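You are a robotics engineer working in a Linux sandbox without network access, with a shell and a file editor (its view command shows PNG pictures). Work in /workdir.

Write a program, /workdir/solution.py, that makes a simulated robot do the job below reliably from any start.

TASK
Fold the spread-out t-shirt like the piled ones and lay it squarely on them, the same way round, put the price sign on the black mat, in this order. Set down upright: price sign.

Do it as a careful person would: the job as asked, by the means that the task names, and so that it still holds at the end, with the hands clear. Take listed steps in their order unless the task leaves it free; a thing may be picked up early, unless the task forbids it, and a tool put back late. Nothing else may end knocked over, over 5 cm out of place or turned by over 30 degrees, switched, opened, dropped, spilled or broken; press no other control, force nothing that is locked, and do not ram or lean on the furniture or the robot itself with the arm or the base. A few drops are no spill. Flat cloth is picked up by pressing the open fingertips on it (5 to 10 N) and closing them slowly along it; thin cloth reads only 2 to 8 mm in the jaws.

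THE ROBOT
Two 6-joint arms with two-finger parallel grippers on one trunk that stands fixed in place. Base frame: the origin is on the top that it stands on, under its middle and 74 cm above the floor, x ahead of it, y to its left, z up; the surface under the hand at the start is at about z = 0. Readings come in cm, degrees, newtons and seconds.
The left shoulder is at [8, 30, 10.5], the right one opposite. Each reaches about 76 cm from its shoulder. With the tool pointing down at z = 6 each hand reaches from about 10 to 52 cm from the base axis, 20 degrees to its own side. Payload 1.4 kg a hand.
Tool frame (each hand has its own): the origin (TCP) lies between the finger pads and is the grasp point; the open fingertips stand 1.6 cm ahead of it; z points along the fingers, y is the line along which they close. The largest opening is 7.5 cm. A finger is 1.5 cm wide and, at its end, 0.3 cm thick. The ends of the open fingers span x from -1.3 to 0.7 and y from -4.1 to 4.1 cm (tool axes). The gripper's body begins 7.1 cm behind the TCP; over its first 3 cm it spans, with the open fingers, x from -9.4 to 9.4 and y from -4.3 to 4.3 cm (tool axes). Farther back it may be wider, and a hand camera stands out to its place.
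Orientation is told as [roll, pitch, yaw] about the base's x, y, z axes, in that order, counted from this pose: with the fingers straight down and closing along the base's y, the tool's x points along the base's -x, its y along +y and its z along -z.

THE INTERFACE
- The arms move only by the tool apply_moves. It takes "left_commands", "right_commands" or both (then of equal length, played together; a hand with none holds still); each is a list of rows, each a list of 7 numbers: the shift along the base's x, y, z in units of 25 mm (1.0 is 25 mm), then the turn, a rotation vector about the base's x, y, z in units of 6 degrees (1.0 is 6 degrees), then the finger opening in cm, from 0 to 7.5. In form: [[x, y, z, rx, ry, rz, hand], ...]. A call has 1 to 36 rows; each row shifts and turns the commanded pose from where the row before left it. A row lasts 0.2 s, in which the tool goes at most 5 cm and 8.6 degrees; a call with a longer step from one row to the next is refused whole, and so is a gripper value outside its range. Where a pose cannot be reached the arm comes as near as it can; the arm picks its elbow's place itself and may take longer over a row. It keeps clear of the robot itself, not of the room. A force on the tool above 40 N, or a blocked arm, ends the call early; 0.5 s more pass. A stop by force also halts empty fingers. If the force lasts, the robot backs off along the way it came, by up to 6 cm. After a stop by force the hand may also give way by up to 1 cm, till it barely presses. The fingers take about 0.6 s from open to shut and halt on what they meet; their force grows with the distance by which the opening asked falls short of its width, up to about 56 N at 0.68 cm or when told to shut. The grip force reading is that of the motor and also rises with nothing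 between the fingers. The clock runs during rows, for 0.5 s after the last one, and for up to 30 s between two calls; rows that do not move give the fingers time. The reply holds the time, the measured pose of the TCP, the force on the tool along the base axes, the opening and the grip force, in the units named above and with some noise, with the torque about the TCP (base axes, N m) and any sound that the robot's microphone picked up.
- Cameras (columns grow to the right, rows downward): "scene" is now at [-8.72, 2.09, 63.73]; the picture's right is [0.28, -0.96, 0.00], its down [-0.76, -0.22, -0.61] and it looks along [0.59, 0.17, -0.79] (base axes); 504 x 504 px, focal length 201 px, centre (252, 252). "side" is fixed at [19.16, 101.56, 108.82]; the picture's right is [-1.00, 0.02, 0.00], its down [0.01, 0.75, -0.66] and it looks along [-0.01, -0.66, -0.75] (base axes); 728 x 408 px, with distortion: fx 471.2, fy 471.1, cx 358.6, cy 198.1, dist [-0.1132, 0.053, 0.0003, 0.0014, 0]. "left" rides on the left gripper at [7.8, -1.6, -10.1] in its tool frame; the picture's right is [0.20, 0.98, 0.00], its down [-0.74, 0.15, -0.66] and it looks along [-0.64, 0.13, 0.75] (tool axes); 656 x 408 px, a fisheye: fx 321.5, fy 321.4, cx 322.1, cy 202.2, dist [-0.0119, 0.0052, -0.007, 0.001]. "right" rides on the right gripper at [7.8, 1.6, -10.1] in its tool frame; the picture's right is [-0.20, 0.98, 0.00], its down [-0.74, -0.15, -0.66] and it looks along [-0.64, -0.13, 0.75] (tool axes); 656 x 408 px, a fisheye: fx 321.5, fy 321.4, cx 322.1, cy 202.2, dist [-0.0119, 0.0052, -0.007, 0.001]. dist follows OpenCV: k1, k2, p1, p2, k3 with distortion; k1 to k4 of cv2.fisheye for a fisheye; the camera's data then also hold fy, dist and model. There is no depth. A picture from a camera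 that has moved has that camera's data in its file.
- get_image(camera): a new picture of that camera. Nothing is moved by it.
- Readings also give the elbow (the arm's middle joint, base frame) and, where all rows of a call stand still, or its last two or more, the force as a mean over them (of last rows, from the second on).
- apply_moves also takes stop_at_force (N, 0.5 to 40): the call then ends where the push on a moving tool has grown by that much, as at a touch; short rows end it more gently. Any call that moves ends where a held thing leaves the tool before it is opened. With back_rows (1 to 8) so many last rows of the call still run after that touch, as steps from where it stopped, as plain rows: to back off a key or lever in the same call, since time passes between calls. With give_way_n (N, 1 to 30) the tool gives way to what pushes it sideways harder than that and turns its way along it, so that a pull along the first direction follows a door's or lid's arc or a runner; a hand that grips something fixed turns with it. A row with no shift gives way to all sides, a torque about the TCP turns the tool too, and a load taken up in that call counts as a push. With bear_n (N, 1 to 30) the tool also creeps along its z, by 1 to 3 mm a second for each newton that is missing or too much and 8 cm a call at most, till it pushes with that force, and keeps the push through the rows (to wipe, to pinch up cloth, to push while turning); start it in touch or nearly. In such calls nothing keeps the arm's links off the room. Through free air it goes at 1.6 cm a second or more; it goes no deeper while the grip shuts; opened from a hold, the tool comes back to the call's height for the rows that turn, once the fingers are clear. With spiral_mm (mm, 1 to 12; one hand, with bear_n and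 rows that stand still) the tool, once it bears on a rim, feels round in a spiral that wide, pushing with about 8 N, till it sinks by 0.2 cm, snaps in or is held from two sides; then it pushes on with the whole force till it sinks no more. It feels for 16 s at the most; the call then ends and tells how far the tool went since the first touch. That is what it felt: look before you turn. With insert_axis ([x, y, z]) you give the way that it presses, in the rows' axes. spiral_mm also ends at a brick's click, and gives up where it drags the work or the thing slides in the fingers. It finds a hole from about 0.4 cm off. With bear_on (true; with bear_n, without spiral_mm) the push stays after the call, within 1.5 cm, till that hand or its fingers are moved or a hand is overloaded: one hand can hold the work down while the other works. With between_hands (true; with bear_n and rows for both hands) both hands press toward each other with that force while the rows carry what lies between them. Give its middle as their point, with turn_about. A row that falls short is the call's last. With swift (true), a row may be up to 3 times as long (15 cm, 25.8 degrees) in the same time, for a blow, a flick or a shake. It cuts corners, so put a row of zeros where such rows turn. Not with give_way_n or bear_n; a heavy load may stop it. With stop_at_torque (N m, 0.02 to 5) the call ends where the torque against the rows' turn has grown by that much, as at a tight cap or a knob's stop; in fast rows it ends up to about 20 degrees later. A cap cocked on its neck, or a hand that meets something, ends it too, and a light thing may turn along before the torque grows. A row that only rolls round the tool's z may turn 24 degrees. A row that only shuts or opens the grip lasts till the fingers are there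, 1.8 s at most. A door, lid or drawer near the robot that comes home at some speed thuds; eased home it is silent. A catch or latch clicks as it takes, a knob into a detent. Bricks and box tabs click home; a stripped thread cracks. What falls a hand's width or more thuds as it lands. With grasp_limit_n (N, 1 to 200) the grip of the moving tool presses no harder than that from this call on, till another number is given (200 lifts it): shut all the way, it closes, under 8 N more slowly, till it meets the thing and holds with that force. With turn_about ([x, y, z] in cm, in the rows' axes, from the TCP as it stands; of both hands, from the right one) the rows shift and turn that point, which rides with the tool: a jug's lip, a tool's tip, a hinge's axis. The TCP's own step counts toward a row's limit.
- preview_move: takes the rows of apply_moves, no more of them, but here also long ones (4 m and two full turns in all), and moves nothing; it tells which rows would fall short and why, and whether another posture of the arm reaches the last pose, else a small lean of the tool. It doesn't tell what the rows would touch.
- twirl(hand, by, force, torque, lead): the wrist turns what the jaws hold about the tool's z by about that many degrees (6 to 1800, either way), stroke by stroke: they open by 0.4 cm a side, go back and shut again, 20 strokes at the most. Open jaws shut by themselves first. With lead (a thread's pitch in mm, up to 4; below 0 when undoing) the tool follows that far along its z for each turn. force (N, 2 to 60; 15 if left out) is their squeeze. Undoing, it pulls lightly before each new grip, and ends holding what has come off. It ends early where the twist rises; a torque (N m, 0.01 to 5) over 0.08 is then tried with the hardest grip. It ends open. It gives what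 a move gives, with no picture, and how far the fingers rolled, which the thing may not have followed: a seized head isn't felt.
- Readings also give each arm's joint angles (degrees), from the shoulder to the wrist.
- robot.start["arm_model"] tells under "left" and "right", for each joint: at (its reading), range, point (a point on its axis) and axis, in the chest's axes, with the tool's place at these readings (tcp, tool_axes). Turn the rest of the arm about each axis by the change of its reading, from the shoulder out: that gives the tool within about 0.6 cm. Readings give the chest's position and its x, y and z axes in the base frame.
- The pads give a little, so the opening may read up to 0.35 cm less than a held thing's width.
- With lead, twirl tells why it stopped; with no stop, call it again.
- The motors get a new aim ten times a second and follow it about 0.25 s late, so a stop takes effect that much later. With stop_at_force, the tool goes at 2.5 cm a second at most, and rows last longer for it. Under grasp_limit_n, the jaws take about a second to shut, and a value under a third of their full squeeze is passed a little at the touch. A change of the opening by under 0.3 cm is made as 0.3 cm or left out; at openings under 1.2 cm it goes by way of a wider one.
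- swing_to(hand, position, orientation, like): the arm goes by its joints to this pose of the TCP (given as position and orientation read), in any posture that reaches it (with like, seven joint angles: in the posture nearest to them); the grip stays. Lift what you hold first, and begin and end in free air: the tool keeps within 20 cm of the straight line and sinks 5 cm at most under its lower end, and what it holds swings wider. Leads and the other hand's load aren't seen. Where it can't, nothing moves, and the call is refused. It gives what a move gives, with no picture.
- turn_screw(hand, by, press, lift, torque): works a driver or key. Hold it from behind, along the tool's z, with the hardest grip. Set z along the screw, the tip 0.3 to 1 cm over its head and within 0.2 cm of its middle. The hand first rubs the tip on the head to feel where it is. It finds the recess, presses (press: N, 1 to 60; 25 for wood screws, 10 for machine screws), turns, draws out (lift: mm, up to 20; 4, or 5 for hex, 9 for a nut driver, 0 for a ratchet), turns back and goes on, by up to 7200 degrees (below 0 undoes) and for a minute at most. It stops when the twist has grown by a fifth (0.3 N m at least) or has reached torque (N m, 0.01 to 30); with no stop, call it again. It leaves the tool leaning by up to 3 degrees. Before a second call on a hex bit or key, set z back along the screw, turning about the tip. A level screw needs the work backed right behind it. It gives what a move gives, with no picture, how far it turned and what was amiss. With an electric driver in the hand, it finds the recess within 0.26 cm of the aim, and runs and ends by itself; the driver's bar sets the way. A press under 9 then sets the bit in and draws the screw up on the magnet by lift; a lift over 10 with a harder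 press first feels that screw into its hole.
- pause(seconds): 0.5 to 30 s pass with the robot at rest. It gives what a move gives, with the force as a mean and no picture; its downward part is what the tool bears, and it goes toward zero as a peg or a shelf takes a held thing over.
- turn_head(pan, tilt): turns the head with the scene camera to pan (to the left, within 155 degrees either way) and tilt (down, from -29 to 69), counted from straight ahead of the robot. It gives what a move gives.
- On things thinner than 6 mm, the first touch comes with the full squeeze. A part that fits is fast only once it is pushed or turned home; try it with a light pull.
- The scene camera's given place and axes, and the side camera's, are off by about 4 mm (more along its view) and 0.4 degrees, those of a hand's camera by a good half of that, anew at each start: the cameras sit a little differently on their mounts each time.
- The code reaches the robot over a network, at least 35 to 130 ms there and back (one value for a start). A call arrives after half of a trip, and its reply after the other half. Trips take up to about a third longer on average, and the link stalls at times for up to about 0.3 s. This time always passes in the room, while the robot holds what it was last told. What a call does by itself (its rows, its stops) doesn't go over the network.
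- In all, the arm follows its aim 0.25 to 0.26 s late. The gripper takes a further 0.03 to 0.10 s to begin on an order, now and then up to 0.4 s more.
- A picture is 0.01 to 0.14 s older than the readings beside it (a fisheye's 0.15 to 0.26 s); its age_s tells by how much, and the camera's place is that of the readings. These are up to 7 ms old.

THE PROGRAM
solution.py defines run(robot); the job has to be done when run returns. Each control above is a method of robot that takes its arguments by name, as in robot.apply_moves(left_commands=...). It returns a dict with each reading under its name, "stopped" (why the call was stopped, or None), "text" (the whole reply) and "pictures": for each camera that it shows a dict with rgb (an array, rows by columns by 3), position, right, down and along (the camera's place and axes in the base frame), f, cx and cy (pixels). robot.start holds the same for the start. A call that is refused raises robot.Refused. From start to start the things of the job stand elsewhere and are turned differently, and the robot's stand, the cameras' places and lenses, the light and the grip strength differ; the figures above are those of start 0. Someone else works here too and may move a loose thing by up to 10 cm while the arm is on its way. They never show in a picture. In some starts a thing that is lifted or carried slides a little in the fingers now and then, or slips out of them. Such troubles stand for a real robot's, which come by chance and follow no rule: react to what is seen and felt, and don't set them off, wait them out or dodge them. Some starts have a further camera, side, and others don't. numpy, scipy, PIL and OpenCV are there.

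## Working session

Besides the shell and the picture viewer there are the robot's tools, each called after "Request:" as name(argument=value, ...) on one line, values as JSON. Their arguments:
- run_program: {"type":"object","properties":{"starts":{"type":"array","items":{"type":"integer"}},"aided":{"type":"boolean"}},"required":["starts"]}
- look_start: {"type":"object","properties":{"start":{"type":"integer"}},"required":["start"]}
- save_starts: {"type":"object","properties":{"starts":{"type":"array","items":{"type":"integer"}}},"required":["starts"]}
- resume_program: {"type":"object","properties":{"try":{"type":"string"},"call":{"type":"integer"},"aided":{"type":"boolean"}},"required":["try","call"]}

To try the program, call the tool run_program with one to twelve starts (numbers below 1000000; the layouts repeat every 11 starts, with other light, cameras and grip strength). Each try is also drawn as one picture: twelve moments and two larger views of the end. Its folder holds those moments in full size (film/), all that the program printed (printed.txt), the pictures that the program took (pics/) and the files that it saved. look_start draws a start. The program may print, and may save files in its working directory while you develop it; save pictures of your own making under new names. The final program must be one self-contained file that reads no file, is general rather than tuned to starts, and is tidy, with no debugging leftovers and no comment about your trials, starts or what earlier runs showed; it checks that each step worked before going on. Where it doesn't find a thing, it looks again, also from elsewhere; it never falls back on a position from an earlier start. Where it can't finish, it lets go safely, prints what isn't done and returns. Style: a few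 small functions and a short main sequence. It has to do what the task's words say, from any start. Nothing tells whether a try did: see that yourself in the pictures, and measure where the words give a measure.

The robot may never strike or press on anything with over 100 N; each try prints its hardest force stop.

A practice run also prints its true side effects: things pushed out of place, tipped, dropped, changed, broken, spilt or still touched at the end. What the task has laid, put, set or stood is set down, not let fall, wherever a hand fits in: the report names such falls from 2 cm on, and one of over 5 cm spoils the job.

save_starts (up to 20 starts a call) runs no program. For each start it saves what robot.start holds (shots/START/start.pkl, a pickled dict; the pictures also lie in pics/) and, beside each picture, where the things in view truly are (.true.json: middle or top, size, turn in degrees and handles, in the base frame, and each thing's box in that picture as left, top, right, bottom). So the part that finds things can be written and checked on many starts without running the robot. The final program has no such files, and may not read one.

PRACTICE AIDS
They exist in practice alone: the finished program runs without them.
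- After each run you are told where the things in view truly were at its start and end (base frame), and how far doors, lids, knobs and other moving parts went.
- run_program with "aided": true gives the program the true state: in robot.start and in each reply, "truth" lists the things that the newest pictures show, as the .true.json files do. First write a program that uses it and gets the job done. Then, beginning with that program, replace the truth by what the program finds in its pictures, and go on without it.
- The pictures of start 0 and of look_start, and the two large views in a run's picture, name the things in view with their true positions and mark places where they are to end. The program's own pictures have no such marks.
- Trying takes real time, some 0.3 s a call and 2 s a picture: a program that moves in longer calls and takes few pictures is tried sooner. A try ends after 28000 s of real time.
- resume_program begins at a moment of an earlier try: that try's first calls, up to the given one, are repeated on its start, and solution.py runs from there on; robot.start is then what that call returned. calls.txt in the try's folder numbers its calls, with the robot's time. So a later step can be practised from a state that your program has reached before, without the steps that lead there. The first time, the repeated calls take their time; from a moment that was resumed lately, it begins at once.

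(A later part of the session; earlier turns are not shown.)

```bash
cd /workdir && for s in 6 2 9 17 18 19 28 29 31 32 37 39; do echo "== $s"; grep -E "GRIP|  sign|STOP|Stopped|take_sign.*g[0-3]|carry_sign<move_sign<" runs/032_start$s/log.txt | sed 's/<move_sign<experiment//; s/ 0.0x0.0//; s/time_s.*//' | cut -c1-150 | uniq; done
```

```text
== 6
  sign <[  1.8 -17. ] a=60.0> 0.80
  sign <[  1.8 -17. ] a=60.0> 1.27
  GRIP right [  1.6 -15.4   3.5] 1.3 0
  sign <[  2.  -17.2] a=60.0> 1.35
#106 72s take_sign |r [  2.  -15.3   3.6] k1 t1 F[-2 -1  3] g3.14
#107 76s carry_sign |r [19.2  9.5  6.7] k-1 t2 F[-2 -8 -3] g3.14
#108 77s carry_sign |r [19.2  9.1  5.4] k-0 t1 F[0 0 1] g3.14
  sign <[20.5  8.2] a=120.0> 1.44
  GRIP left [20.5  8.2  2. ] 0 0
  sign <[21.  8.] a=117.0> 1.33
#122 109s take_sign |l [20.8  8.2  2.1] k-1 t1 F[-3  2  2] g3.14
#123 115s carry_sign |l [21.3 47.9  4.9] k0 t1 F[ 1 -2 -1] g3.14
#124 116s carry_sign |l [21.4 48.   3.5] k0 t1 F[0 0 2] g3.14
  sign <[21.8 47.8] a=90.0> 1.47
== 2
  sign <[ 10.2 -14.2] a=120.0> 0.70
  GRIP left [ 10.2 -14.2   2. ] 0 20
  sign <[ 10.2 -15.2] a=117.0> 1.27
#43 61s take_sign |l [  9.9 -14.7   2.2] k-1 t21 F[ 0 -1  5] g3.14
#44 67s carry_sign |l [28.4 20.3  5.3] k0 t20 F[-1 -1  0] g3.14
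#45 72s carry_sign |l [ 9.9 55.   4.8] k0 t18 F[ 0 -5 -3] g3.14
#46 74s carry_sign |l [10.1 55.8  3.7] k0 t20 F[1 0 2] g3.14
  sign <[10.  54.8] a=81.0> 1.11
  sign <[10.  54.8] a=81.0> 1.13
  GRIP left [10.  54.8  2. ] 0 0
  sign <[10.  56.2] a=78.0> 1.28
#68 110s take_sign |l [ 9.9 55.   2.6] k0 t1 F[1 1 5] g3.14
#69 112s carry_sign |l [20.9 46.2  5.4] k0 t0 F[2 5 0] g3.14
#70 114s carry_sign |l [20.7 45.9  4. ] k0 t0 F[-1  1  1] g3.14
  sign <[20.8 46.2] a=90.0> 1.07
== 9
  sign <[  3.5 -14.8] a=165.0> 0.79
  sign <[  3.5 -14.8] a=165.0> 1.25
  GRIP right [  3.5 -14.8   2. ] 0 0
  sign <[  3. -16.] a=165.0> 1.39
#66 67s take_sign |r [  3.3 -15.4   3.3] k-1 t1 F[2 0 4] g7.50 STOP None 
#67 69s take_sign |r [  3.4 -15.4   3.2] k-0 t0 F[1 1 5] g3.15
#68 73s carry_sign |r [19.8  8.   5.8] k-1 t1 F[-3 -8 -3] g3.15
#69 74s carry_sign |r [19.7  7.9  4.6] k-0 t0 F[0 0 2] g3.15
  sign <[20.  9.] a=120.0> 1.38
  GRIP left [20.  9.  2.] 0 0
  sign <[20.  9.] a=120.0> 0.96
#83 105s take_sign |l [20.   8.8  2. ] k-0 t1 F[ 0 -2  4] g3.15
#84 110s carry_sign |l [20.4 47.3  4.9] k1 t1 F[ 0 -2 -1] g3.15
#85 112s carry_sign |l [20.5 47.3  3.5] k0 t1 F[0 0 2] g3.15
  sign <[20.2 46.5] a=90.0> 1.15
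== 17
  sign <[  1. -17.] a=60.0> 0.71
  sign <[  1. -17.] a=63.0> 1.20
  GRIP right [  0.2 -16.6   3.5] 0 0
  sign <[  0.8 -18. ] a=63.0> 1.26
#77 70s take_sign |r [  0.4 -16.5   3.7] k0 t1 F[-1  0  4] g3.15
#78 75s carry_sign |r [20.1  8.2  6.8] k-1 t1 F[-2 -9 -4] g3.15
#79 76s carry_sign |r [20.   7.9  5.3] k-0 t0 F[1 1 2] g3.15
  sign <[21.2  7. ] a=120.0> 1.29
  GRIP left [21.2  7.   2. ] 0 0
  sign <[21.  7.] a=117.0> 0.68
#93 107s take_sign |l [21.3  6.7  2. ] k-0 t1 F[-2  0  2] g3.12
#94 113s carry_sign |l [19.6 46.5  4.9] k1 t1 F[2 4 0] g3.12
#95 114s carry_sign |l [19.6 46.5  3.4] k0 t1 F[0 0 1] g3.12
  sign <[19.2 44.5] a=90.0> 1.44
== 18
  sign <[  2.5 -17. ] a=54.0> 0.77
  sign <[  2.5 -17. ] a=54.0> 1.25
  GRIP left [  2.5 -15.4   3.5] -1.3 35
  sign None 0.60
  sign <[  1.5 -11. ] a=57.0> 1.36
  GRIP left [  1.5 -11.    2. ] 0 0
  sign <[  1.8 -11.5] a=57.0> 0.68
#148 104s take_sign |l [  1.8 -11.2   1.9] k1 t1 F[0 1 3] g3.14
#149 109s carry_sign |l [22.2 11.2  4.6] k0 t1 F[ 4 -5  0] g3.14
#150 114s carry_sign |l [20.6 46.8  4.7] k1 t1 F[ 0 -2  0] g3.14
#151 115s carry_sign |l [20.9 47.1  3.2] k0 t1 F[0 0 2] g3.14
  sign <[21.  46.8] a=90.0> 1.31
== 19
  sign <[ 10.  -11.2] a=102.0> 0.81
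  GRIP left [ 10.  -11.2   2. ] 0 0
  sign <[ 10.5 -11.8] a=102.0> 1.05
#41 57s take_sign |l [ 10.5 -11.6   2.6] k-0 t1 F[ 1 -5  5] g3.15
#42 62s carry_sign |l [29.1 22.   5.5] k0 t1 F[-4  1 -4] g3.15
#43 68s carry_sign |l [10.1 55.4  5.4] k0 t1 F[-2 -5 -2] g3.15
#44 69s carry_sign |l [10.1 56.   4. ] k0 t0 F[1 0 2] g3.15
  sign <[10.5 54.8] a=78.0> 1.39
  sign <[10.5 54.8] a=78.0> 1.37
  GRIP left [10.5 54.8  2. ] 0 0
  sign <[10. 56.] a=78.0> 1.31
#66 103s take_sign |l [ 9.9 54.8  2.3] k0 t1 F[1 0 3] g3.15
#67 105s carry_sign |l [21.2 46.9  5.8] k-0 t0 F[3 4 0] g3.15
#68 107s carry_sign |l [20.9 46.4  4.1] k-0 t0 F[0 1 1] g3.15
  sign <[21.2 46.8] a=90.0> 1.38
== 28
  sign <[  1.5 -17.5] a=60.0> 0.78
  sign <[  1.5 -17.5] a=60.0> 1.26
  GRIP right [  1.4 -15.9   3.5] 1.3 0
  sign <[  2.  -17.8] a=60.0> 1.30
#105 74s take_sign |r [  2.  -16.1   3.7] k0 t0 F[0 0 3] g3.14
#106 79s carry_sign |r [19.3  9.4  6.9] k-1 t2 F[-2 -8 -3] g3.14
#107 80s carry_sign |r [19.2  9.   5.3] k-0 t0 F[0 1 0] g3.14
  sign <[20.   8.5] a=120.0> 1.47
  GRIP left [20.   8.5  2. ] 0 0
  sign <[20.2  8.5] a=117.0> 1.11
#121 111s take_sign |l [20.3  8.8  1.9] k-0 t1 F[ 0 -1  2] g3.14
#122 117s carry_sign |l [20.9 47.7  4.8] k0 t1 F[ 1  0 -1] g3.14
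#123 118s carry_sign |l [20.9 47.6  3.3] k0 t1 F[0 0 1] g3.14
  sign <[20.8 47.5] a=90.0> 1.11
== 29
  sign <[  2.5 -16.2] a=54.0> 0.84
  sign <[  2.5 -16.2] a=54.0> 1.30
  GRIP left [  2.5 -14.7   2. ] -1.3 35
  sign <[ -6.2 -24. ] a=51.0> 0.73
  sign <[  2.5 -16.2] a=54.0> 1.31
  GRIP left [  2.5 -14.7   2. ] -1.3 35
  sign <[ -8.  -42.2] a=66.0> 0.71
#218 105s take_sign |l [  2.5 -14.9   2.1] k1 t36 F[-1  0  3] g3.14
#219 110s carry_sign |l [20.5 10.3  5.4] k-0 t35 F[ 2 -3  0] g3.14
#220 115s carry_sign |l [20.4 45.6  4.6] k0 t34 F[-3 -1 -4] g3.14
#221 116s carry_sign |l [20.4 45.6  3.2] k0 t34 F[ 0 -2  2] g3.14
  sign <[20.2 47.2] a=90.0> 1.26
== 31
  sign <[  3.8 -16.2] a=162.0> 0.74
  sign <[  3.8 -16.2] a=162.0> 1.18
  GRIP right [  2.5 -15.8   2. ] 1.3 0
  sign <[  3.8 -16.5] a=165.0> 1.29
#103 78s take_sign |r [  2.4 -16.    1.9] k-0 t1 F[0 0 4] g3.14
#104 82s carry_sign |r [19.2  9.7  5.1] k-1 t2 F[-3 -8 -3] g3.14
#105 83s carry_sign |r [19.1  9.4  3.8] k-1 t1 F[0 1 1] g3.14
  sign <[20.   8.8] a=120.0> 1.38
  GRIP left [20.   8.8  2. ] 0 0
  sign <[20.8  8.8] a=120.0> 1.20
#119 116s take_sign |l [20.5  8.9  2. ] k-0 t1 F[-1  0  3] g3.14
#120 122s carry_sign |l [21.4 46.7  4.8] k0 t1 F[ 0  1 -1] g3.14
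#121 123s carry_sign |l [21.4 46.7  3.3] k0 t1 F[1 0 1] g3.14
  sign <[21.5 46.5] a=90.0> 1.37
== 32
  sign <[  0.  -15.2] a=39.0> 0.84
  sign <[  0.  -15.2] a=39.0> 1.35
  GRIP left [  0.  -15.2   2. ] 0 20
  sign <[ -4.5 -15.2] a=39.0> 0.68
  sign <[  0.  -15.2] a=39.0> 1.34
  GRIP left [  0.  -15.2   2. ] 0 20
  sign <[ -4.8 -15.5] a=39.0> 0.78
#63 90s take_sign |l [ -0.  -15.3   2. ] k0 t19 F[-1 -1  0] g3.14
#64 95s carry_sign |l [19.4  7.9  5. ] k-1 t19 F[ 2 -5  1] g3.14
#65 100s carry_sign |l [20.4 46.5  5. ] k-0 t20 F[-2 -2 -1] g3.14
#66 102s carry_sign |l [20.2 46.3  3.4] k0 t19 F[ 1 -2  2] g3.14
  sign <[20.5 46.2] a=90.0> 1.27
== 37
  sign <[ 7.5 -9.8] a=48.0> 0.79
  GRIP left [ 7.5 -9.8  2. ] 0 0
  sign <[  7.2 -10. ] a=48.0> 1.22
#41 58s take_sign |l [  7.4 -10.    2.2] k1 t1 F[-1  2  2] g3.15
#42 64s carry_sign |l [27.9 20.2  5. ] k0 t1 F[-2  0 -1] g3.15
#43 69s carry_sign |l [ 9.6 55.8  5.1] k1 t1 F[-1 -5 -3] g3.15
#44 70s carry_sign |l [ 9.8 56.1  3.7] k0 t1 F[ 0 -1  2] g3.15
  sign <[ 9.2 55. ] a=78.0> 1.00
  sign <[ 9.2 55. ] a=78.0> 0.96
  GRIP left [ 9.2 55.   2. ] 0 0
  sign <[ 9.8 56.2] a=81.0> 1.27
#66 104s take_sign |l [ 9.3 55.3  2.4] k0 t1 F[0 0 4] g3.15
#67 107s carry_sign |l [20.6 46.8  5.5] k0 t0 F[3 4 0] g3.15
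#68 108s carry_sign |l [20.4 46.4  3.9] k0 t0 F[1 1 2] g3.15
  sign <[20.2 47. ] a=90.0> 0.98
== 39
  sign <[  1.5 -17.5] a=60.0> 0.81
  sign <[  1.5 -17.5] a=60.0> 1.30
  GRIP right [  1.4 -15.9   3.5] 1.3 0
  sign <[  1.8 -18. ] a=63.0> 1.38
#107 72s take_sign |r [  1.6 -16.1   3.6] k0 t0 F[-1  0  4] g3.15
#108 77s carry_sign |r [19.4  9.4  6.9] k-1 t2 F[-2 -8 -4] g3.15
#109 78s carry_sign |r [19.3  8.9  5. ] k0 t0 F[1 2 1] g3.15
  sign <[20.8  7.8] a=120.0> 1.38
  GRIP left [20.8  7.8  2. ] 0 0
  sign <[20.5  7.5] a=117.0> 0.65
#123 110s take_sign |l [20.5  7.6  1.9] k-0 t1 F[ 1 -2  3] g3.15
#124 116s carry_sign |l [20.6 46.6  4.6] k1 t1 F[ 0 -1 -1] g3.15
#125 117s carry_sign |l [20.6 46.5  3.3] k0 t1 F[ 0 -1  1] g3.15
  sign <[20. 46.] a=90.0> 1.47
```

```bash
cd /workdir && cat main.py
```

```text
"""Fold the spread-out t-shirt, lay it on the pile, then stand the price sign on the black mat.

The shirt stays print up: its sides and then its lower half are tucked underneath. A folded shirt
needs two hands and only one reaches the pile, so the pile is slid over for the stacking and back
to its place afterwards. Lengths are in cm and angles in degrees; a pose is that of the fingertips.
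"""
from itertools import islice, product

import cv2
import numpy as np
from scipy import ndimage
from scipy.optimize import least_squares
from scipy.spatial.transform import Rotation as Rot

TIP = 1.6
UP = np.array([0., 0., 1.])
DOWN = Rot.from_matrix(np.diag([-1., 1., -1.]))
SIDE = {'left': 1, 'right': -1}
CELL = .25
GRID = np.stack(np.meshgrid(np.arange(-8, 66, CELL), np.arange(-46, 72, CELL), [0.], indexing='ij'), -1)[:, :, 0]
FLAT, STRIP, PACKET, PILE, STACK = (.3,), (1.,), (1., 2.), (2., 3.), (2., 5.5)
SIGN_HEIGHT = 6.
P = dict(sb=.55, thin=.12, h=12., back=13., run=12.5, hw=5.5, bias=1.5, grab=2.5, sz=8.5, wide=1.3, meet=22, gap=2.,
         seg=4., pz=.8, rlean=25, llean=0, sf=3, sv=4, stretch=1., lu=16, ru=14, e1=0, e2=0, rt=25, sx=28.5, sa=0, up=0, pp=None, fb=1)


class Trouble(Exception):
    """A step did not work."""


def check(fine, what):
    if not fine:
        raise Trouble(what)


# Geometry

def way(angle):
    return np.array([np.cos(np.radians(angle)), np.sin(np.radians(angle)), 0.])


def heading(vector):
    return np.degrees(np.arctan2(vector[1], vector[0]))


def at(point, z):
    return np.array([point[0], point[1], z], float)


def apart(a, b):
    return np.hypot(a[0] - b[0], a[1] - b[1])


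def tool(yaw, tilt=0., toward=None):
    """Fingers down and closing across the yaw, their tips leaning by tilt toward a heading."""
    lean = way((yaw if toward is None else toward) - 90) * np.radians(tilt)
    return Rot.from_rotvec(lean) * Rot.from_rotvec(UP * np.radians(yaw)) * DOWN


class Box:
    """A rectangle on the table; for a shirt, u runs from collar to hem and v to the left of that."""

    def __init__(self, centre, angle, length=0., width=0.):
        self.centre, self.angle, self.length, self.width = at(centre, 0), angle, length, width
        self.u, self.v = way(angle), way(angle + 90)

    def spot(self, u, v, z=0.):
        return at(self.centre + u * self.u + v * self.v, z)

    def matches(self, other, cm, degrees):
        return apart(self.centre, other.centre) < cm and abs(self.angle - other.angle) < degrees


# Motion

class Arm:
    """The arm's reach, from its joint model, and how its true poses differ from those that it reads."""

    def __init__(self, model, chest):
        self.foot, shoulder, _, elbow, pitch, swivel, roll = np.array(model['point']) + chest
        wrist = roll + np.array(model['axis'][6]) * np.dot(swivel - roll, model['axis'][6])
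        self.offset = np.array(model['tool_axes']) @ (wrist - model['tcp'] - chest) - UP * TIP
        self.upper, self.fore, self.neck = np.linalg.norm([elbow - shoulder, pitch - elbow, wrist - pitch], axis=1)
        self.out, self.height = apart(shoulder, self.foot), shoulder[2]
        self.faults, self.shift = np.zeros(5), np.zeros(3)

    def bend(self, tip, turn, angles):
        """The pose after further turns of the wrist's roll, swivel and pitch, the shoulder and the foot."""
        wrist, along = tip + turn.apply(self.offset), turn.apply(UP)
        out = way(heading(wrist - self.foot))
        hinge = np.cross(UP, out)
        swivel = np.cross(hinge, along) / np.linalg.norm(np.cross(hinge, along))
        points = wrist, wrist, wrist - self.neck * np.cross(swivel, hinge), at(self.foot + self.out * out, self.height)
        for point, axis, angle in zip((*points, self.foot), (along, swivel, hinge, hinge, UP), angles):
            spin = Rot.from_rotvec(axis * np.radians(angle))
            tip, turn = point + spin.apply(tip - point), spin * turn
        return tip, turn

    def true(self, tip, turn):
        tip, turn = self.bend(tip, turn, self.faults)
        return tip + self.shift, turn

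    def read(self, tip, turn):
        return self.bend(tip - self.shift, turn, -self.faults)

    def lean(self, tip, turn, level=False):
        """The tool leaned outward just enough to reach tip; with level, keeping both tips equally high."""
        axis, across = np.cross(turn.apply(UP), way(heading(tip - self.foot))), turn.apply([0, 1, 0])
        if level and abs(axis @ across) > .6 * np.linalg.norm(axis):
            axis = across * (axis @ across)
        turns = Rot.from_rotvec(np.radians(np.arange(85.))[:, None] * axis / np.linalg.norm(axis)) * turn
        wrist, along = tip - self.shift + turns.apply(self.offset) - at(self.foot, self.height), turns.apply(UP)
        radius = np.hypot(wrist[:, 0], wrist[:, 1])
        slope = np.arctan2(along[:, 2], (along * wrist)[:, :2].sum(1) / radius)
        slope = np.where(slope > 2, slope - 2 * np.pi, slope)
        r, z = radius - self.out - self.neck * np.cos(slope), wrist[:, 2] - self.neck * np.sin(slope)
        span = np.hypot(r, z)
        bend = np.arccos(np.clip((span ** 2 + self.fore ** 2 - self.upper ** 2) / (2 * span * self.fore), -1, 1))
        fits = (span < self.upper + self.fore - 1) & (np.degrees(np.arctan2(z, r) - bend - slope) < 98 + self.faults[2])
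        return turns[int(np.argmax(fits))]

    def facing(self, box):
        """The yaw along a box that rolls the wrist least."""
        azimuth = heading(box.centre - self.foot)
        return azimuth + (box.angle - azimuth + 90) % 180 - 90

    def arc(self, start, end, tilt=0.):
        """Poses from start to end that swing round the arm's foot and keep the wrist within its range."""
        def polar(tip, turn):
            azimuth = heading(tip - self.foot)
            roll = (heading(turn.apply([0, 1, 0])) - azimuth + 90) % 360 - 180
            return np.array([azimuth, apart(tip, self.foot), tip[2], roll])
        between = np.linspace(polar(*start), polar(*end), 4)[1:-1]
        return [(at(self.foot + way(a) * r, z), tool(a + roll, tilt)) for a, r, z, roll in between] + [end]


def rows_through(poses, opening):
    return [[*(end - start - (after.apply(UP) - before.apply(UP)) * TIP) / 2.5,
             *np.degrees((after * before.inv()).as_rotvec()) / 6, opening]
            for (start, before), (end, after) in zip(poses, poses[1:])]


class Bot:
    """The robot, with its latest readings and the poses and openings last asked of its hands."""

    def __init__(self, robot):
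        self.robot, self.now = robot, robot.start
        self.arms = {s: Arm(self.now['arm_model'][s], np.array(self.now['chest position'])) for s in SIDE}
        self.first = {s: self.reading(s) for s in SIDE}
        self.aim = dict(self.first)
        self.grip = {s: 7.5 for s in SIDE}

    def reading(self, s):
        turn = Rot.from_euler('xyz', self.now[s + '_orientation'], degrees=True) * DOWN
        return np.array(self.now[s + '_position']) + turn.apply(UP) * TIP, turn

    def pose(self, s):
        return self.arms[s].true(*self.reading(s))

    def opening(self, s):
        return self.now[s + '_opening']

    def snap(self, camera):
        self.now = self.robot.pause(seconds=.5)
        cam = self.robot.get_image(camera=camera)['pictures'][camera]
        return ridden(cam, self.reading(camera), self.pose(camera)) if camera in SIDE else cam

    def send(self, rows, press=None, **options):
        """Plays rows, pressing down with that many newtons if asked; False if they were cut short."""
        options.update(dict(bear_n=press, insert_axis=[0, 0, -1]) if press else {})
        count = len(next(iter(rows.values())))
        for part in np.array_split(np.arange(count), -(-count // 36)):
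            commands = {s + '_commands': np.array(r, float)[part].tolist() for s, r in rows.items()}
            self.now = self.robot.apply_moves(**commands, **options)
            self.grip.update({s: r[part[-1]][6] for s, r in rows.items()})
            if self.now['stopped'] or 'out of reach' in self.now['text']:
                self.aim.update({s: self.pose(s) for s in rows})
                return False
        if press:
            self.aim.update({s: (at(self.aim[s][0], self.pose(s)[0][2] - 1), self.aim[s][1]) for s in rows})
        return True

    def touch(self, hands, force, rows=4):
        self.send({s: [[0, 0, -.001, 0, 0, 0, self.grip[s]]] * rows for s in hands}, force)

    def leg(self, goals, openings, step):
        """Rows that take the hands together in straight lines to their goals, step cm a row at most."""
        count = 1
        while True:
            rows, ends = {}, {}
            for s, (tip, turn) in goals.items():
                start, swing = self.aim[s], (turn * self.aim[s][1].inv()).as_rotvec()
                poses = [start]
                for k in np.arange(1, count + 1) / count:
                    point = start[0] + (tip - start[0]) * k
                    poses.append((point, self.arms[s].lean(point, Rot.from_rotvec(swing * k) * start[1])))
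                rows[s], ends[s] = rows_through([self.arms[s].read(*p) for p in poses], openings[s]), poses[-1]
            every = np.concatenate(list(rows.values()))
            excess = max(np.linalg.norm(every[:, :3], axis=1).max() * 2.5 / step,
                         np.linalg.norm(every[:, 3:6], axis=1).max() * 6 / 8.5)
            if excess <= 1:
                self.aim.update(ends)
                return rows
            count = int(count * excess) + 1
            check(count < 150, 'a hand has no smooth way to its goal')

    def go(self, paths, step=4.8, press=None, exact=False, **options):
        """Moves the hands through their poses, each with an opening if given; exact makes up for sag."""
        rows, openings = {s: [] for s in paths}, dict(self.grip)
        slack = {s: (self.aim[s][0] - self.pose(s)[0]) * exact for s in paths}
        for keys in zip(*paths.values()):
            openings.update({s: key[2] for s, key in zip(paths, keys) if len(key) > 2})
            goals = {s: (key[0] + slack[s], key[1]) for s, key in zip(paths, keys)}
            for s, new in self.leg(goals, openings, step).items():
                rows[s] += new
        return self.send(rows, press, **options)

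    def route(self, s, pose, height):
        """Up to a safe height, round, and to the point that high above pose."""
        above = at(self.aim[s][0], max(height, self.aim[s][0][2])), self.aim[s][1]
        return [above] + self.arms[s].arc(above, (at(pose[0], height), pose[1]))

    def fits(self, s, tip, turn):
        """Whether the hand can come down to a pose and keep clear of the robot, by its readings and in truth."""
        arm = self.arms[s]
        if (arm.lean(tip, turn) * turn.inv()).magnitude() > np.radians(6):
            return False
        room = [(tip + .4 * way(angle) - UP * .3, turn) for angle in range(0, 360, 90)]
        poses = [arm.read(p, arm.lean(p, r)) for p, r in [self.aim[s]] + self.route(s, (tip, turn), 14) + room]
        rows = np.array(rows_through(poses + [(tip, arm.lean(tip, turn))], 7.5)).tolist()
        return 'fall short' not in self.robot.preview_move(**{s + '_commands': rows})['text']

    def rest(self, across=None):
        """Parks the hands out to their sides; or one stretched across the table, to show what its arm hid."""
        places = {s: (-45 * k, 42) if s == across else (67 * k + 5, 29) for s, k in SIDE.items()}
        self.go({s: self.route(s, (self.arms[s].foot + r * way(a), tool(a)), 15) for s, (a, r) in places.items()})


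# Vision

def ridden(cam, start, end):
    """A hand's camera, moved as the hand is from one pose to another."""
    spin = end[1] * start[1].inv()
    axes = {name: spin.apply(cam[name]) for name in ('right', 'down', 'along')}
    return dict(cam, position=end[0] + spin.apply(cam['position'] - start[0]), **axes)


def project(cam, points):
    x, y, z = np.moveaxis((points - cam['position']) @ np.array([cam['right'], cam['down'], cam['along']]).T, -1, 0)
    r = np.hypot(x, y) + 1e-9
    angle = np.arctan2(r, z)
    fisheye = cam.get('model') == 'fisheye'
    scale = (angle * np.polyval([*cam['dist'][::-1], 1], angle ** 2) if fisheye else np.tan(angle)) / r
    pixels = np.stack([cam['cx'] + cam['f'] * x * scale, cam['cy'] + cam.get('fy', cam['f']) * y * scale], -1) - .5
    return np.where(angle[..., None] < 1.05, pixels, -1e3).astype('f4')


def tints(cam, z):
    """Plans of the table at height z: how much redder, bluer and lighter than the bare wood each cell is."""
    rgb = cv2.remap(cam['rgb'].astype('f4'), project(cam, GRID + UP * z), None, cv2.INTER_LINEAR,
                    borderValue=[np.nan] * 3)
    r, g, b = np.moveaxis(np.log(rgb + 10), -1, 0)
    plans = np.array([r - g, b - g, g])
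    return plans - np.median(plans[:, g >= np.nanpercentile(g, 60)], 1)[:, None, None]


def blobs(mask):
    """Each patch of a plan that is a centimetre wide or more, from the smallest to the largest."""
    labels, count = ndimage.label(ndimage.binary_opening(ndimage.median_filter(mask, 3), np.ones((4, 4))))
    return sorted((labels == i + 1 for i in range(count)), key=np.sum)


def cloths(cam, heights, region=True):
    """Footprints of the red things in a region that are seen to fill the given heights."""
    masks = [ndimage.binary_fill_holes(tints(cam, z)[:2].sum(0) > .5) for z in heights]
    return [patch for patch in blobs(np.all(masks, 0) & region) if patch.sum() * CELL ** 2 > 200]


def outline(points, angle, skip=.15):
    """The box round a garment, along its sides; the share skip at the collar end is left out of these."""
    for _ in range(4):
        u, v = points @ way(angle), points @ way(angle + 90)
        near, far = np.percentile(u, [.05, 99.5])
        cuts = np.arange(near + skip * (far - near), far - 2.5)
        sides = np.array([np.percentile(v[abs(u - cut) < 1], [0, 100]) for cut in cuts])
        middle, half = sides.mean(1), len(cuts) // 2
        change = np.degrees(np.arctan(np.median(middle[-half:] - middle[:half]) / (len(cuts) - half)))
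        angle += change
    angle -= change
    right, left = np.median(sides, 0)
    far = np.median([u[abs(v - cut) < 1].max() for cut in np.arange(right + 1, left - 1)])
    return Box((near + far) / 2 * way(angle) + (right + left) / 2 * way(angle + 90), angle, far - near, left - right)


def find_garment(cam, guess, heights, skip=.15, region=True):
    """The red garment that lies nearest to the guessed place."""
    found = [GRID[patch] for patch in cloths(cam, heights, region)]
    return found and outline(min(found, key=lambda p: apart(p.mean(0), guess.centre)), guess.angle, skip)


def find_shirt_and_pile(cam):
    shirts, piles = cloths(cam, FLAT), cloths(cam, PILE)
    if len(piles) == 2:
        shirt, pile = outline(GRID[shirts[-1]], 0, .52), outline(GRID[piles[0]], 0)
        return 1 < pile.length / pile.width < 1.5 and (shirt, pile)


def find_sign(cam, guess=None):
< truncated lines 310-377 >
...  for read, cam, rays in shots:
            true = arm.true(*read)
            eye, rays = ridden(cam, read, true)['position'], (true[1] * read[1].inv()).apply(rays)
            lengths = (FLAT - eye[2]) / np.minimum(rays[:, 2], -.02)
            cells = (eye + rays * lengths[:, None] - GRID[0, 0]).T[:2] / CELL
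            gaps = ndimage.map_coordinates(distances, cells, order=1, mode='nearest') - guess[8]
            found.append(gaps * 20 / lengths * abs(rays[:, 2]))
        return np.concatenate(found)
    guess, doubt = np.zeros(9), np.array([.2] * 5 + [1] * 4)
    for cut in 3, 1.5, .7, .4:
        near = abs(misses(guess)) < cut
        guess = least_squares(lambda x: np.r_[misses(x)[near], x * doubt], guess, loss='soft_l1', f_scale=cut / 4).x
    return np.mean(abs(misses(guess)) < .3)


def calibrate(bot):
    """The hands lie some degrees off their readings; their cameras tell by how much."""
    middle, distances = look(bot, 'the shirt', shirt_distances)
    shots = {s: [] for s in SIDE}
    for x, y, z in (23, 33, 20), (12, 15, 17), (28, 16, 22), (46, 17, 14), (40, 36, 12):
        paths = {}
        for s, k in SIDE.items():
            tip = np.array([x, k * y, z])
            azimuth = heading(tip - bot.arms[s].foot)
            paths[s] = bot.route(s, (tip, tool(azimuth + np.clip(heading(middle - tip) - azimuth, -95, 95))), z)
        bot.go(paths)
        for s in SIDE:
            cam = bot.snap(s)
            shots[s].append((bot.reading(s), cam, border_rays(cam)))
    P['shots'] = shots, distances
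    for s, arm in bot.arms.items():
        share = fit_faults(arm, bot.first[s], shots[s], distances)
        print('  CAL', s, arm.faults, arm.shift, share)
        bot.aim[s] = arm.true(*bot.aim[s])


# Handling cloth

def let_go(bot, aways, opening=2.5):
    bot.go({s: [(tip + UP * .1, turn, opening), (tip + UP * .2, turn), (tip + away + UP * .5, turn),
                (tip + away + UP * 8, turn)] for s, away in aways.items() for tip, turn in [bot.aim[s]]}, 3)


def pinch(bot, spots, opening):
    """Presses the open fingertips on the cloth and closes them along it; a hand that gets none tries again."""
    spots = {s: (tip, bot.arms[s].lean(tip + UP * 3.5, turn, True)) for s, (tip, turn) in spots.items()}
    bot.go({s: bot.route(s, spot, 12) for s, spot in spots.items()})
    for force in 6, 8, 9:
        bot.go({s: [(tip + UP * 3.5, turn, opening)] for s, (tip, turn) in spots.items()}, 3)
        bot.go({s: [(tip + UP * .8, turn)] for s, (tip, turn) in spots.items()}, 1.5, exact=True)
        closing = [opening] * 5 + list(np.arange(opening - .5, 1.3, -.5)) + [0, 0, 0]
        bot.send({s: [[0, 0, -.001, 0, 0, 0, gap] for gap in closing] for s in spots}, force)
        spots = {s: spot for s, spot in spots.items() if bot.opening(s) < (P['thin'] if force < 7 else .12)}
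        if not spots:
            return
        let_go(bot, {s: 0 for s in spots})
    raise Trouble('the fingers got no hold of the cloth')


def carry(bot, paths, step):
    moved = bot.go(paths, step)
    check(all(bot.opening(s) > .1 for s in paths), 'the shirt slipped out of the fingers')
    return moved


def slide(bot, shirt, goal, holds, stretch=0.):
    """Slides and turns the shirt under lightly pressed fingertips; holds are (u, v, yaw, tilt) on it for each hand."""
    def poses(share, heights):
        box = Box(shirt.centre + (goal.centre - shirt.centre) * share, shirt.angle + (goal.angle - shirt.angle) * share)
        return {s: (box.spot(u + np.sign(u) * stretch * share ** .5, v, heights[s]), tool(box.angle + yaw, tilt), 6)
                for s, (u, v, yaw, tilt) in holds.items()}
    start = poses(0, dict.fromkeys(holds, 1.))
    bot.go({s: bot.route(s, pose[:2], 12) + [(at(pose[0], 5), *pose[1:]), pose] for s, pose in start.items()})
    bot.touch(holds, P['sf'])
    steps = [poses(share, {s: bot.aim[s][0][2] for s in holds}) for share in np.linspace(0, 1, 9)[1:]]
    bot.go({s: [step[s] for step in steps] for s in holds}, P['sv'], P['sf'])
    bot.go({s: [(at(tip, 9), turn)] for s in holds for tip, turn in [bot.pose(s)]}, 4)


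def bring(bot, shirt, goal, holds, *sight):
    """Slides the shirt until it is seen to lie at the goal."""
    for _ in range(3):
        slide(bot, shirt, Box(goal.centre, goal.angle + np.clip(goal.angle - shirt.angle, -3, 3)), holds, P['stretch'])
        shirt = look(bot, 'the shirt', find_garment, goal, *sight)
        if shirt.matches(goal, 2.2, 4.5):
            return shirt
    raise Trouble('the shirt does not follow the hands')


def tuck_side(bot, shirt, side, flap):
    """Lifts the shirt by a fold line at hem and shoulder and lays it down over the side that hangs from it."""
    inward, line = -side * shirt.v, side * (shirt.width / 2 - flap)
    spots = {'left': shirt.spot(shirt.length / 2 - 3, line), 'right': shirt.spot(3.8 - shirt.length / 2, line - side * .4)}

    def path(*keys):
        return {s: [(at(spots[s] + inward * d + shirt.u * .4 * k, z), tool(shirt.angle, tilt, heading(inward)))
                    for d, z, tilt in keys] for s, k in SIDE.items()}
    pinch(bot, {s: (spot, tool(shirt.angle)) for s, spot in spots.items()}, 4.5)
    tilts, drag = ((22, 20, 15), 1.5) if side > 0 else ((-8, 0, 0), 2.5)
    carry(bot, path((2, 4, 0), (13.5, 17.5, tilts[0])), 3)
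    carry(bot, path((10.5, 11, tilts[1]), (6 - drag, 4.5, tilts[2]), (1.25 - drag, 1.5, tilts[2])), 2)
    let_go(bot, dict.fromkeys(SIDE, -1.5 * inward))
    folded = look(bot, 'the shirt', find_garment, shirt, *((FLAT, .52) if side < 0 else (STRIP,)))
    check(abs(folded.width - shirt.width + flap) < 3, 'a side of the shirt did not fold under')
    return folded


def abreast(keys, half):
    """Paths for two hands that lean together over a strip's edges, from keys of (middle point, heading)."""
    return {s: [(point + k * half * way(angle + 90), tool(angle - 90 * k, 25 + 7 * k)) for point, angle in keys]
            for s, k in SIDE.items()}


def pinch_across(bot, strip, u, z, opening):
    """Takes the strip at both edges; gives half the span at which the hands hold it taut."""
    pinch(bot, {s: p[0] for s, p in abreast([(strip.spot(u, 0, z), strip.angle)], strip.width / 2 - 1.9).items()}, opening)
    return apart(bot.pose('left')[0], bot.pose('right')[0]) / 2 + .6


def tuck_hem(bot, strip):
    """Lifts the strip by its middle, draws the hem in and lays the upper half down over it."""
    def path(*keys):
        return abreast([(strip.spot(P['bias'] + u, 0, z), strip.angle) for u, z in keys], half)
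    half = pinch_across(bot, strip, P['bias'], 0, P['hw'])
    h, back, run = P['h'], P['back'], P['run']
    carry(bot, path((-1, 4.5), (-5, h), (-back, h)), 3)
    carry(bot, path((run * .4 - back, h - 1), (run * .8 - back, h / 2 + 1.5), (run - back, 3)), 3)
    let_go(bot, dict.fromkeys(SIDE, 1.5 * strip.u))
    packet = look(bot, 'the shirt', find_garment, Box(strip.spot(-10, 0), strip.angle), PACKET)
    check(packet.length < .7 * strip.length, 'the hem did not fold under')
    return packet


def stack(bot, packet, pile):
    """Draws the packet by its fold up onto the pile, whose edge combs the lower half flat."""
    u = packet.length / 2 - P['grab']
    half = pinch_across(bot, packet, u, 1.5, 4.5)
    start, end = packet.spot(u, 0), pile.spot(pile.length / 2 - .8, 0)
    keys = [(at(start + (end - start) * share, z), pile.angle) for share, z in ((.4, P['sz']), (.7, 8), (1, 6.5))]
    carry(bot, abreast([(at(start, P['sz']), packet.angle)] + keys, half), 2)
    let_go(bot, dict.fromkeys(SIDE, 1.5 * pile.u))
    stacked = look(bot, 'the pile', find_garment, pile, STACK)
    check(max(stacked.length - pile.length, stacked.width - pile.width) < 5, 'the shirt is not square on the pile')
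    return stacked


def push(bot, s, pile, goal, side, tilt):
    """Pushes the pile by the foot of one side (1 for its left) along a smooth curve to the goal."""
    chord = goal.centre - pile.centre
    share = np.linspace(0, 1, int(np.linalg.norm(chord) / P['seg']) + 2)[:, None]
    first, last = (-side * box.v * np.linalg.norm(chord) for box in (pile, goal))
    points = pile.centre + share ** 2 * (3 - 2 * share) * chord + share * (1 - share) * ((1 - share) * first - share * last)
    courses = 6 * share * (1 - share) * chord + (1 - share) * (1 - 3 * share) * first - share * (2 - 3 * share) * last
    keys = [(points[0], courses[0], gap) for gap in (5.5, 3.5)] + [(*key, 1.4) for key in zip(points, courses)]
    path = []
    for point, course, gap in keys:
        tip, angle = at(point - way(heading(course)) * (pile.width / 2 + gap), P['pz']), heading(course)
        path.append((tip, bot.arms[s].lean(tip + UP, tool(angle + 90 + 90 * SIDE[s], tilt, angle), True)))
    tip, turn = path[0]
    bot.go({s: bot.route(s, path[0], 14) + [(at(tip, 3), turn, 7.5)]})
    bot.go({s: [(tip, turn)]}, 1.5, exact=True)
    bot.touch([s], 3)
    height = bot.aim[s][0][2] + P['up']
    for tip, turn in path[1:]:
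        if P['pp']:
            height = bot.aim[s][0][2]
        if not bot.go({s: [(at(tip, height), turn)]}, 2, P['pp'], (P['fb'] * (1 - UP))) and bot.now['stopped']:
            break
    tip, turn = bot.aim[s]
    bot.go({s: [(at(tip + side * goal.v * 4, z), turn) for z in (3, 14)]}, 4)


# The sign

def sign_grips(bot, sign):
    """The ways to take the sign by its faces that keep a hand clear of the robot, the best first."""
    for u, s, z, v, tilt in product((0, 1.3, -1.3, 2.6, -2.6), SIDE, (2, 3.5), (0, .9, -.9), (0, 20, 35)):
        yaw = bot.arms[s].facing(sign)
        pose = Box(sign.centre, yaw).spot(u, v, z), tool(yaw, tilt)
        if bot.fits(s, *pose):
            yield s, pose, u, tilt


def take_sign(bot, s, sign, tip, turn, unseen):
    """Comes down on the sign and shuts the hand; unless told to go unseen, its camera must find the sign still there."""
    bot.go({s: [key + (7.5,) for key in bot.route(s, (tip, turn), 14)]})
    bot.go({s: [(at(tip, SIGN_HEIGHT + 2), turn)]}, 1.5)
    seen = find_sign(bot.snap(s), sign)
    if seen and apart(seen.centre, sign.centre) < 2.5:
        tip = tip + sign.v * np.clip((seen.centre - sign.centre) @ sign.v, -1, 1)
    elif not unseen:
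        return False
    for _ in range(2):
        if bot.pose(s)[0][2] > tip[2] + .6 and not bot.go({s: [(tip, turn)]}, 1, exact=True, stop_at_force=12):
            break
    if bot.pose(s)[0][2] < SIGN_HEIGHT - 1.5:
        bot.go({s: [(*bot.aim[s], 0)] * 4})
    return 2 < bot.opening(s) < 4.2


def carry_sign(bot, s, u, tilt, goal):
    """Carries the sign low over the table: out between mast and arm to the middle, in the left hand on to the goal."""
    arm, tip, turn = bot.arms[s], bot.pose(s)[0], bot.aim[s][1]
    gates = [gate for gate in ((-1, -14.5), (5, -13), (16, -8)) if gate[0] > tip[0] + 2 and tip[1] < 0]
    path = [(at(point, tip[2] + 3), turn) for point in [tip] + gates]
    for box in [Box((20, 8), 120)] * int(tip[1] < 0) + [goal] * (s == 'left'):
        yaw = arm.facing(box)
        path += arm.arc(path[-1], (at(box.centre + u * way(yaw), tip[2] + 3), tool(yaw, tilt)), tilt)
    bot.go({s: path}, 2)
    if bot.opening(s) > 2:
        bot.go({s: [(at(bot.aim[s][0], tip[2] + 1), bot.aim[s][1])]}, 1)
        bot.touch([s], 3, 8)


def move_sign(bot, guess, goal, done):
    """Carries the sign toward the goal until it is seen standing at a place that will do."""
    before, misses = None, 0
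    for _ in range(10):
        sign = look(bot, 'the upright sign', find_sign, guess, across='left')
        if done(sign.centre):
            return sign
        misses = misses + 1 if before and apart(sign.centre, before.centre) < 1.5 else 0
        bot.rest()
        grips = list(islice(sign_grips(bot, sign), max(misses, 1)))
        check(grips, 'the sign stands where no hand fits')
        before, (s, pose, u, tilt) = sign, grips[-1]
        print('  GRIP', s, pose[0], u, tilt)
        if take_sign(bot, s, sign, *pose, misses):
            carry_sign(bot, s, u, tilt, goal)
        tip, turn = bot.pose(s)
        bot.go({s: [(tip, turn, gap) for gap in (5, 7.5, 7.5)] + [(at(tip, 14), turn)]}, 2)
        guess = Box(tip, 0)
    raise Trouble('the sign did not get to its place')


# The job

def fold_shirt(bot, shirt, width):
    """Side folds with the shirt aslant, where the arms don't cross; then the hem, with it straight ahead."""
    shirt = bring(bot, shirt, Box((31.5, 8), 62), {'left': (12, 10, 0, 0), 'right': (-14, -11, 0, 0)}, FLAT, .52)
    flap = (shirt.width - width - P['wide']) / 2
    strip = tuck_side(bot, tuck_side(bot, shirt, -1, flap), 1, flap)
    holds = {'left': (P['lu'], -P['e1'], 0, 0), 'right': (-P['ru'], P['e2'], 90, P['rt'])}
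    return tuck_hem(bot, bring(bot, strip, Box((P['sx'], 10), P['sa']), holds, STRIP))


def fetch_pile(bot, pile, packet):
    goal = Box(packet.spot((packet.length + pile.length) / 2 + P['gap'], 0), packet.angle)
    for _ in range(3):
        push(bot, 'left', pile, goal, 1, 0)
        seen = look(bot, 'the pile', find_garment, goal, PILE, 0, (GRID - goal.spot(2 - pile.length / 2, 0)) @ goal.u > 0)
        pile = Box(seen.spot((seen.length - pile.length) / 2, 0), seen.angle, pile.length, pile.width)
        if (pile.centre - goal.centre) @ goal.v < 1.5:
            return pile
        goal = Box(pile.centre - pile.v * ((pile.centre - goal.centre) @ goal.v), pile.angle)
    raise Trouble('the pile does not slide')


def return_pile(bot, pile, home):
    for _ in range(4):
        if pile.centre[1] < P['meet'] - 5:
            push(bot, 'right', pile, Box(pile.centre + (home.centre - pile.centre) * (P['meet'] - pile.centre[1]) / (home.centre[1] - pile.centre[1]), home.angle), -1, P['rlean'])
        else:
            push(bot, 'left', pile, home, -1, P['llean'])
        seen = look(bot, 'the pile', find_garment, Box(pile.spot(0, 15), home.angle), STACK)
        pile = Box(seen.centre, seen.angle, pile.length, pile.width)
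        if pile.matches(home, 3.5, 15):
            return
    raise Trouble('the pile is not back in its place')


def do_job(bot, steps):
    calibrate(bot)
    sign = move_sign(bot, None, Box((10, 56), 80), lambda place: apart(place, (31.5, 8)) > 33)
    shirt, pile = look(bot, 'the shirt or the pile', find_shirt_and_pile)
    packet = fold_shirt(bot, shirt, pile.width)
    steps.pop(0)
    home = look(bot, 'the pile', find_garment, pile, PILE)
    pile = fetch_pile(bot, home, packet)
    stack(bot, packet, pile)
    return_pile(bot, pile, home)
    steps.pop(0)
    mat = look(bot, 'the black mat', find_mat, across='left')
    move_sign(bot, sign, mat, lambda place: apart(place, mat.centre) < 2.2)
    bot.rest()


def run(robot):
    bot = Bot(robot)
    steps = ['fold the shirt', 'lay it on the pile', 'put the sign on the mat']
    try:
        do_job(bot, steps)
    except (Trouble, robot.Refused) as trouble:
        print(f'Stopped: {trouble}. Not done: {", ".join(steps)}.')
        let_go(bot, dict.fromkeys(SIDE, 0), 7.5)
        bot.rest()
```

```bash
cd /workdir && cat mk.sh quiet.py dev.py | head -250; ls; ls runs | tail -20
```

```text
#!/bin/bash
# usage: mk.sh "VARIANTS-expression" "starts" [experiment.py]
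cat quiet.py main.py dev.py model.txt $3 > solution.py
echo "VARIANTS = ${1:-None}" >> solution.py
python3 -c "
from tools import start
print('KEYS =',[float(start(s)['pictures']['scene']['f']) for s in ${2:-range(12)}])" >> solution.py
python3 -c "import ast;ast.parse(open('/workdir/solution.py').read())"
import builtins
_log = open('log.txt', 'w', buffering=1)
def print(*a, **k): builtins.print(*a, file=_log, **k)


# ---- dev only
np.set_printoptions(precision=1, suppress=True, linewidth=250)
import sys as _sys
VARIANTS = None
FAKE = False
ARMS = {}
_init = Bot.__init__


def _bot_init(self, robot):
    _init(self, robot)
    ARMS.update(self.arms)


Bot.__init__ = _bot_init


def _who():
    f, names = _sys._getframe(2), []
    while f:
        n = f.f_code.co_name
        if n not in ('send', 'go', 'run', '_run', 'do_job', '<dictcomp>', '<module>', 'carry', 'fold_shirt') and f.f_globals is globals():
            names.append(n)
        f = f.f_back
    return '<'.join(names[:3])


def _truth(r):
    for t in r.get('truth') or []:
        if 'corners' in t:
            print('    T shirt', t['corners'], t['top_z'], 'own', t['own_corners'], 'neck', t.get('neck'))
        elif 'fold' in t['name'] or 'sign' in t['name']:
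            print('    T', t['name'][:6], t.get('centre'), t.get('yaw'), t.get('tilt'))


class Spy:
    def __init__(self, robot):
        self.r, self.start, self.Refused, self.n, self.pic = robot, robot.start, robot.Refused, 0, 0

    def apply_moves(self, **k):
        r = self.r.apply_moves(**k)
        self.n += 1
        line = f"#{self.n} {r['time_s']:.0f}s {_who()}"
        for s in SIDE:
            if s + '_commands' in k:
                turn = Rot.from_euler('xyz', r[s + '_orientation'], degrees=True) * DOWN
                tip = np.array(r[s + '_position']) + turn.apply(UP) * TIP
                if ARMS:
                    tip, turn = ARMS[s].true(tip, turn)
                line += f" |{s[0]} {tip} k{np.degrees(np.arcsin(turn.apply([0, 1, 0])[2])):.0f} t{np.degrees(np.arccos(min(1, -turn.apply(UP)[2]))):.0f} F{np.round(r[s + '_wrist_force']).astype(int)} g{r[s + '_opening']:.2f}"
        if r['stopped'] or 'out of reach' in r['text']:
            line += ' STOP ' + str(r['stopped']) + ' ' + r['text'][:200].replace('\n', ' ')
        print(line)
        return r

    def get_image(self, camera):
        r = self.r.get_image(camera=camera)
        self.n += 1
        print(f'#{self.n} pic {camera}')
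        if camera == 'scene':
            _truth(r)
        return r

    def __getattr__(self, name):
        def call(**k):
            r = getattr(self.r, name)(**k)
            self.n += 1
            if name not in ('pause', 'turn_head', 'preview_move'):
                print(f'#{self.n} {name}', r['text'][:120].replace('\n', ' ') if name == 'preview_move' else k)
            return r
        return call


Box.__repr__ = lambda b: f'<{b.centre[:2]} a={b.angle:.1f} {b.length:.1f}x{b.width:.1f}>'
_look, _run, _find_sign = look, run, find_sign


def look(bot, what, find, *args, **k):
    if FAKE:
        bot.rest(**k)
        found = fake_look(bot, what, find, *args)
    else:
        found = _look(bot, what, find, *args, **k)
    print('  SEEN', what, str(found)[:100].replace('\n', ' '))
    return found


def find_sign(cam, guess=None):
    found = FAKE_SIGN[0] if FAKE else _find_sign(cam, guess)
    print('  sign', found, '%.2f' % P.get('score', 0))
    return found


def run(robot):
    robot.start.setdefault('arm_model', MODEL)
    if VARIANTS and 'scene' in robot.start['pictures']:
        f = robot.start['pictures']['scene']['f']
        k = int(np.argmin(np.abs(np.array(KEYS) - f)))
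        P.update(VARIANTS[k % len(VARIANTS)] if abs(KEYS[k] - f) < .002 else {})
    print(P)
    (globals().get('experiment') or _run)(Spy(robot))
chk.py
crops.py
dev.py
fake.py
kin.py
lib.py
main.py
mk.sh
model.txt
old
pics
quiet.py
runs
seq.py
sheet.py
shots
solution.py
start0
steps.py
strip.py
tmp
tools.py
tops.py
vis.py
x1.py
x2.py
x3.py
x4.py
029_start19
029_start2
029_start21
029_start4
029_start6
029_start9
030_start0
031_start0
032_start17
032_start18
032_start19
032_start2
032_start28
032_start29
032_start31
032_start32
032_start37
032_start39
032_start6
032_start9
```

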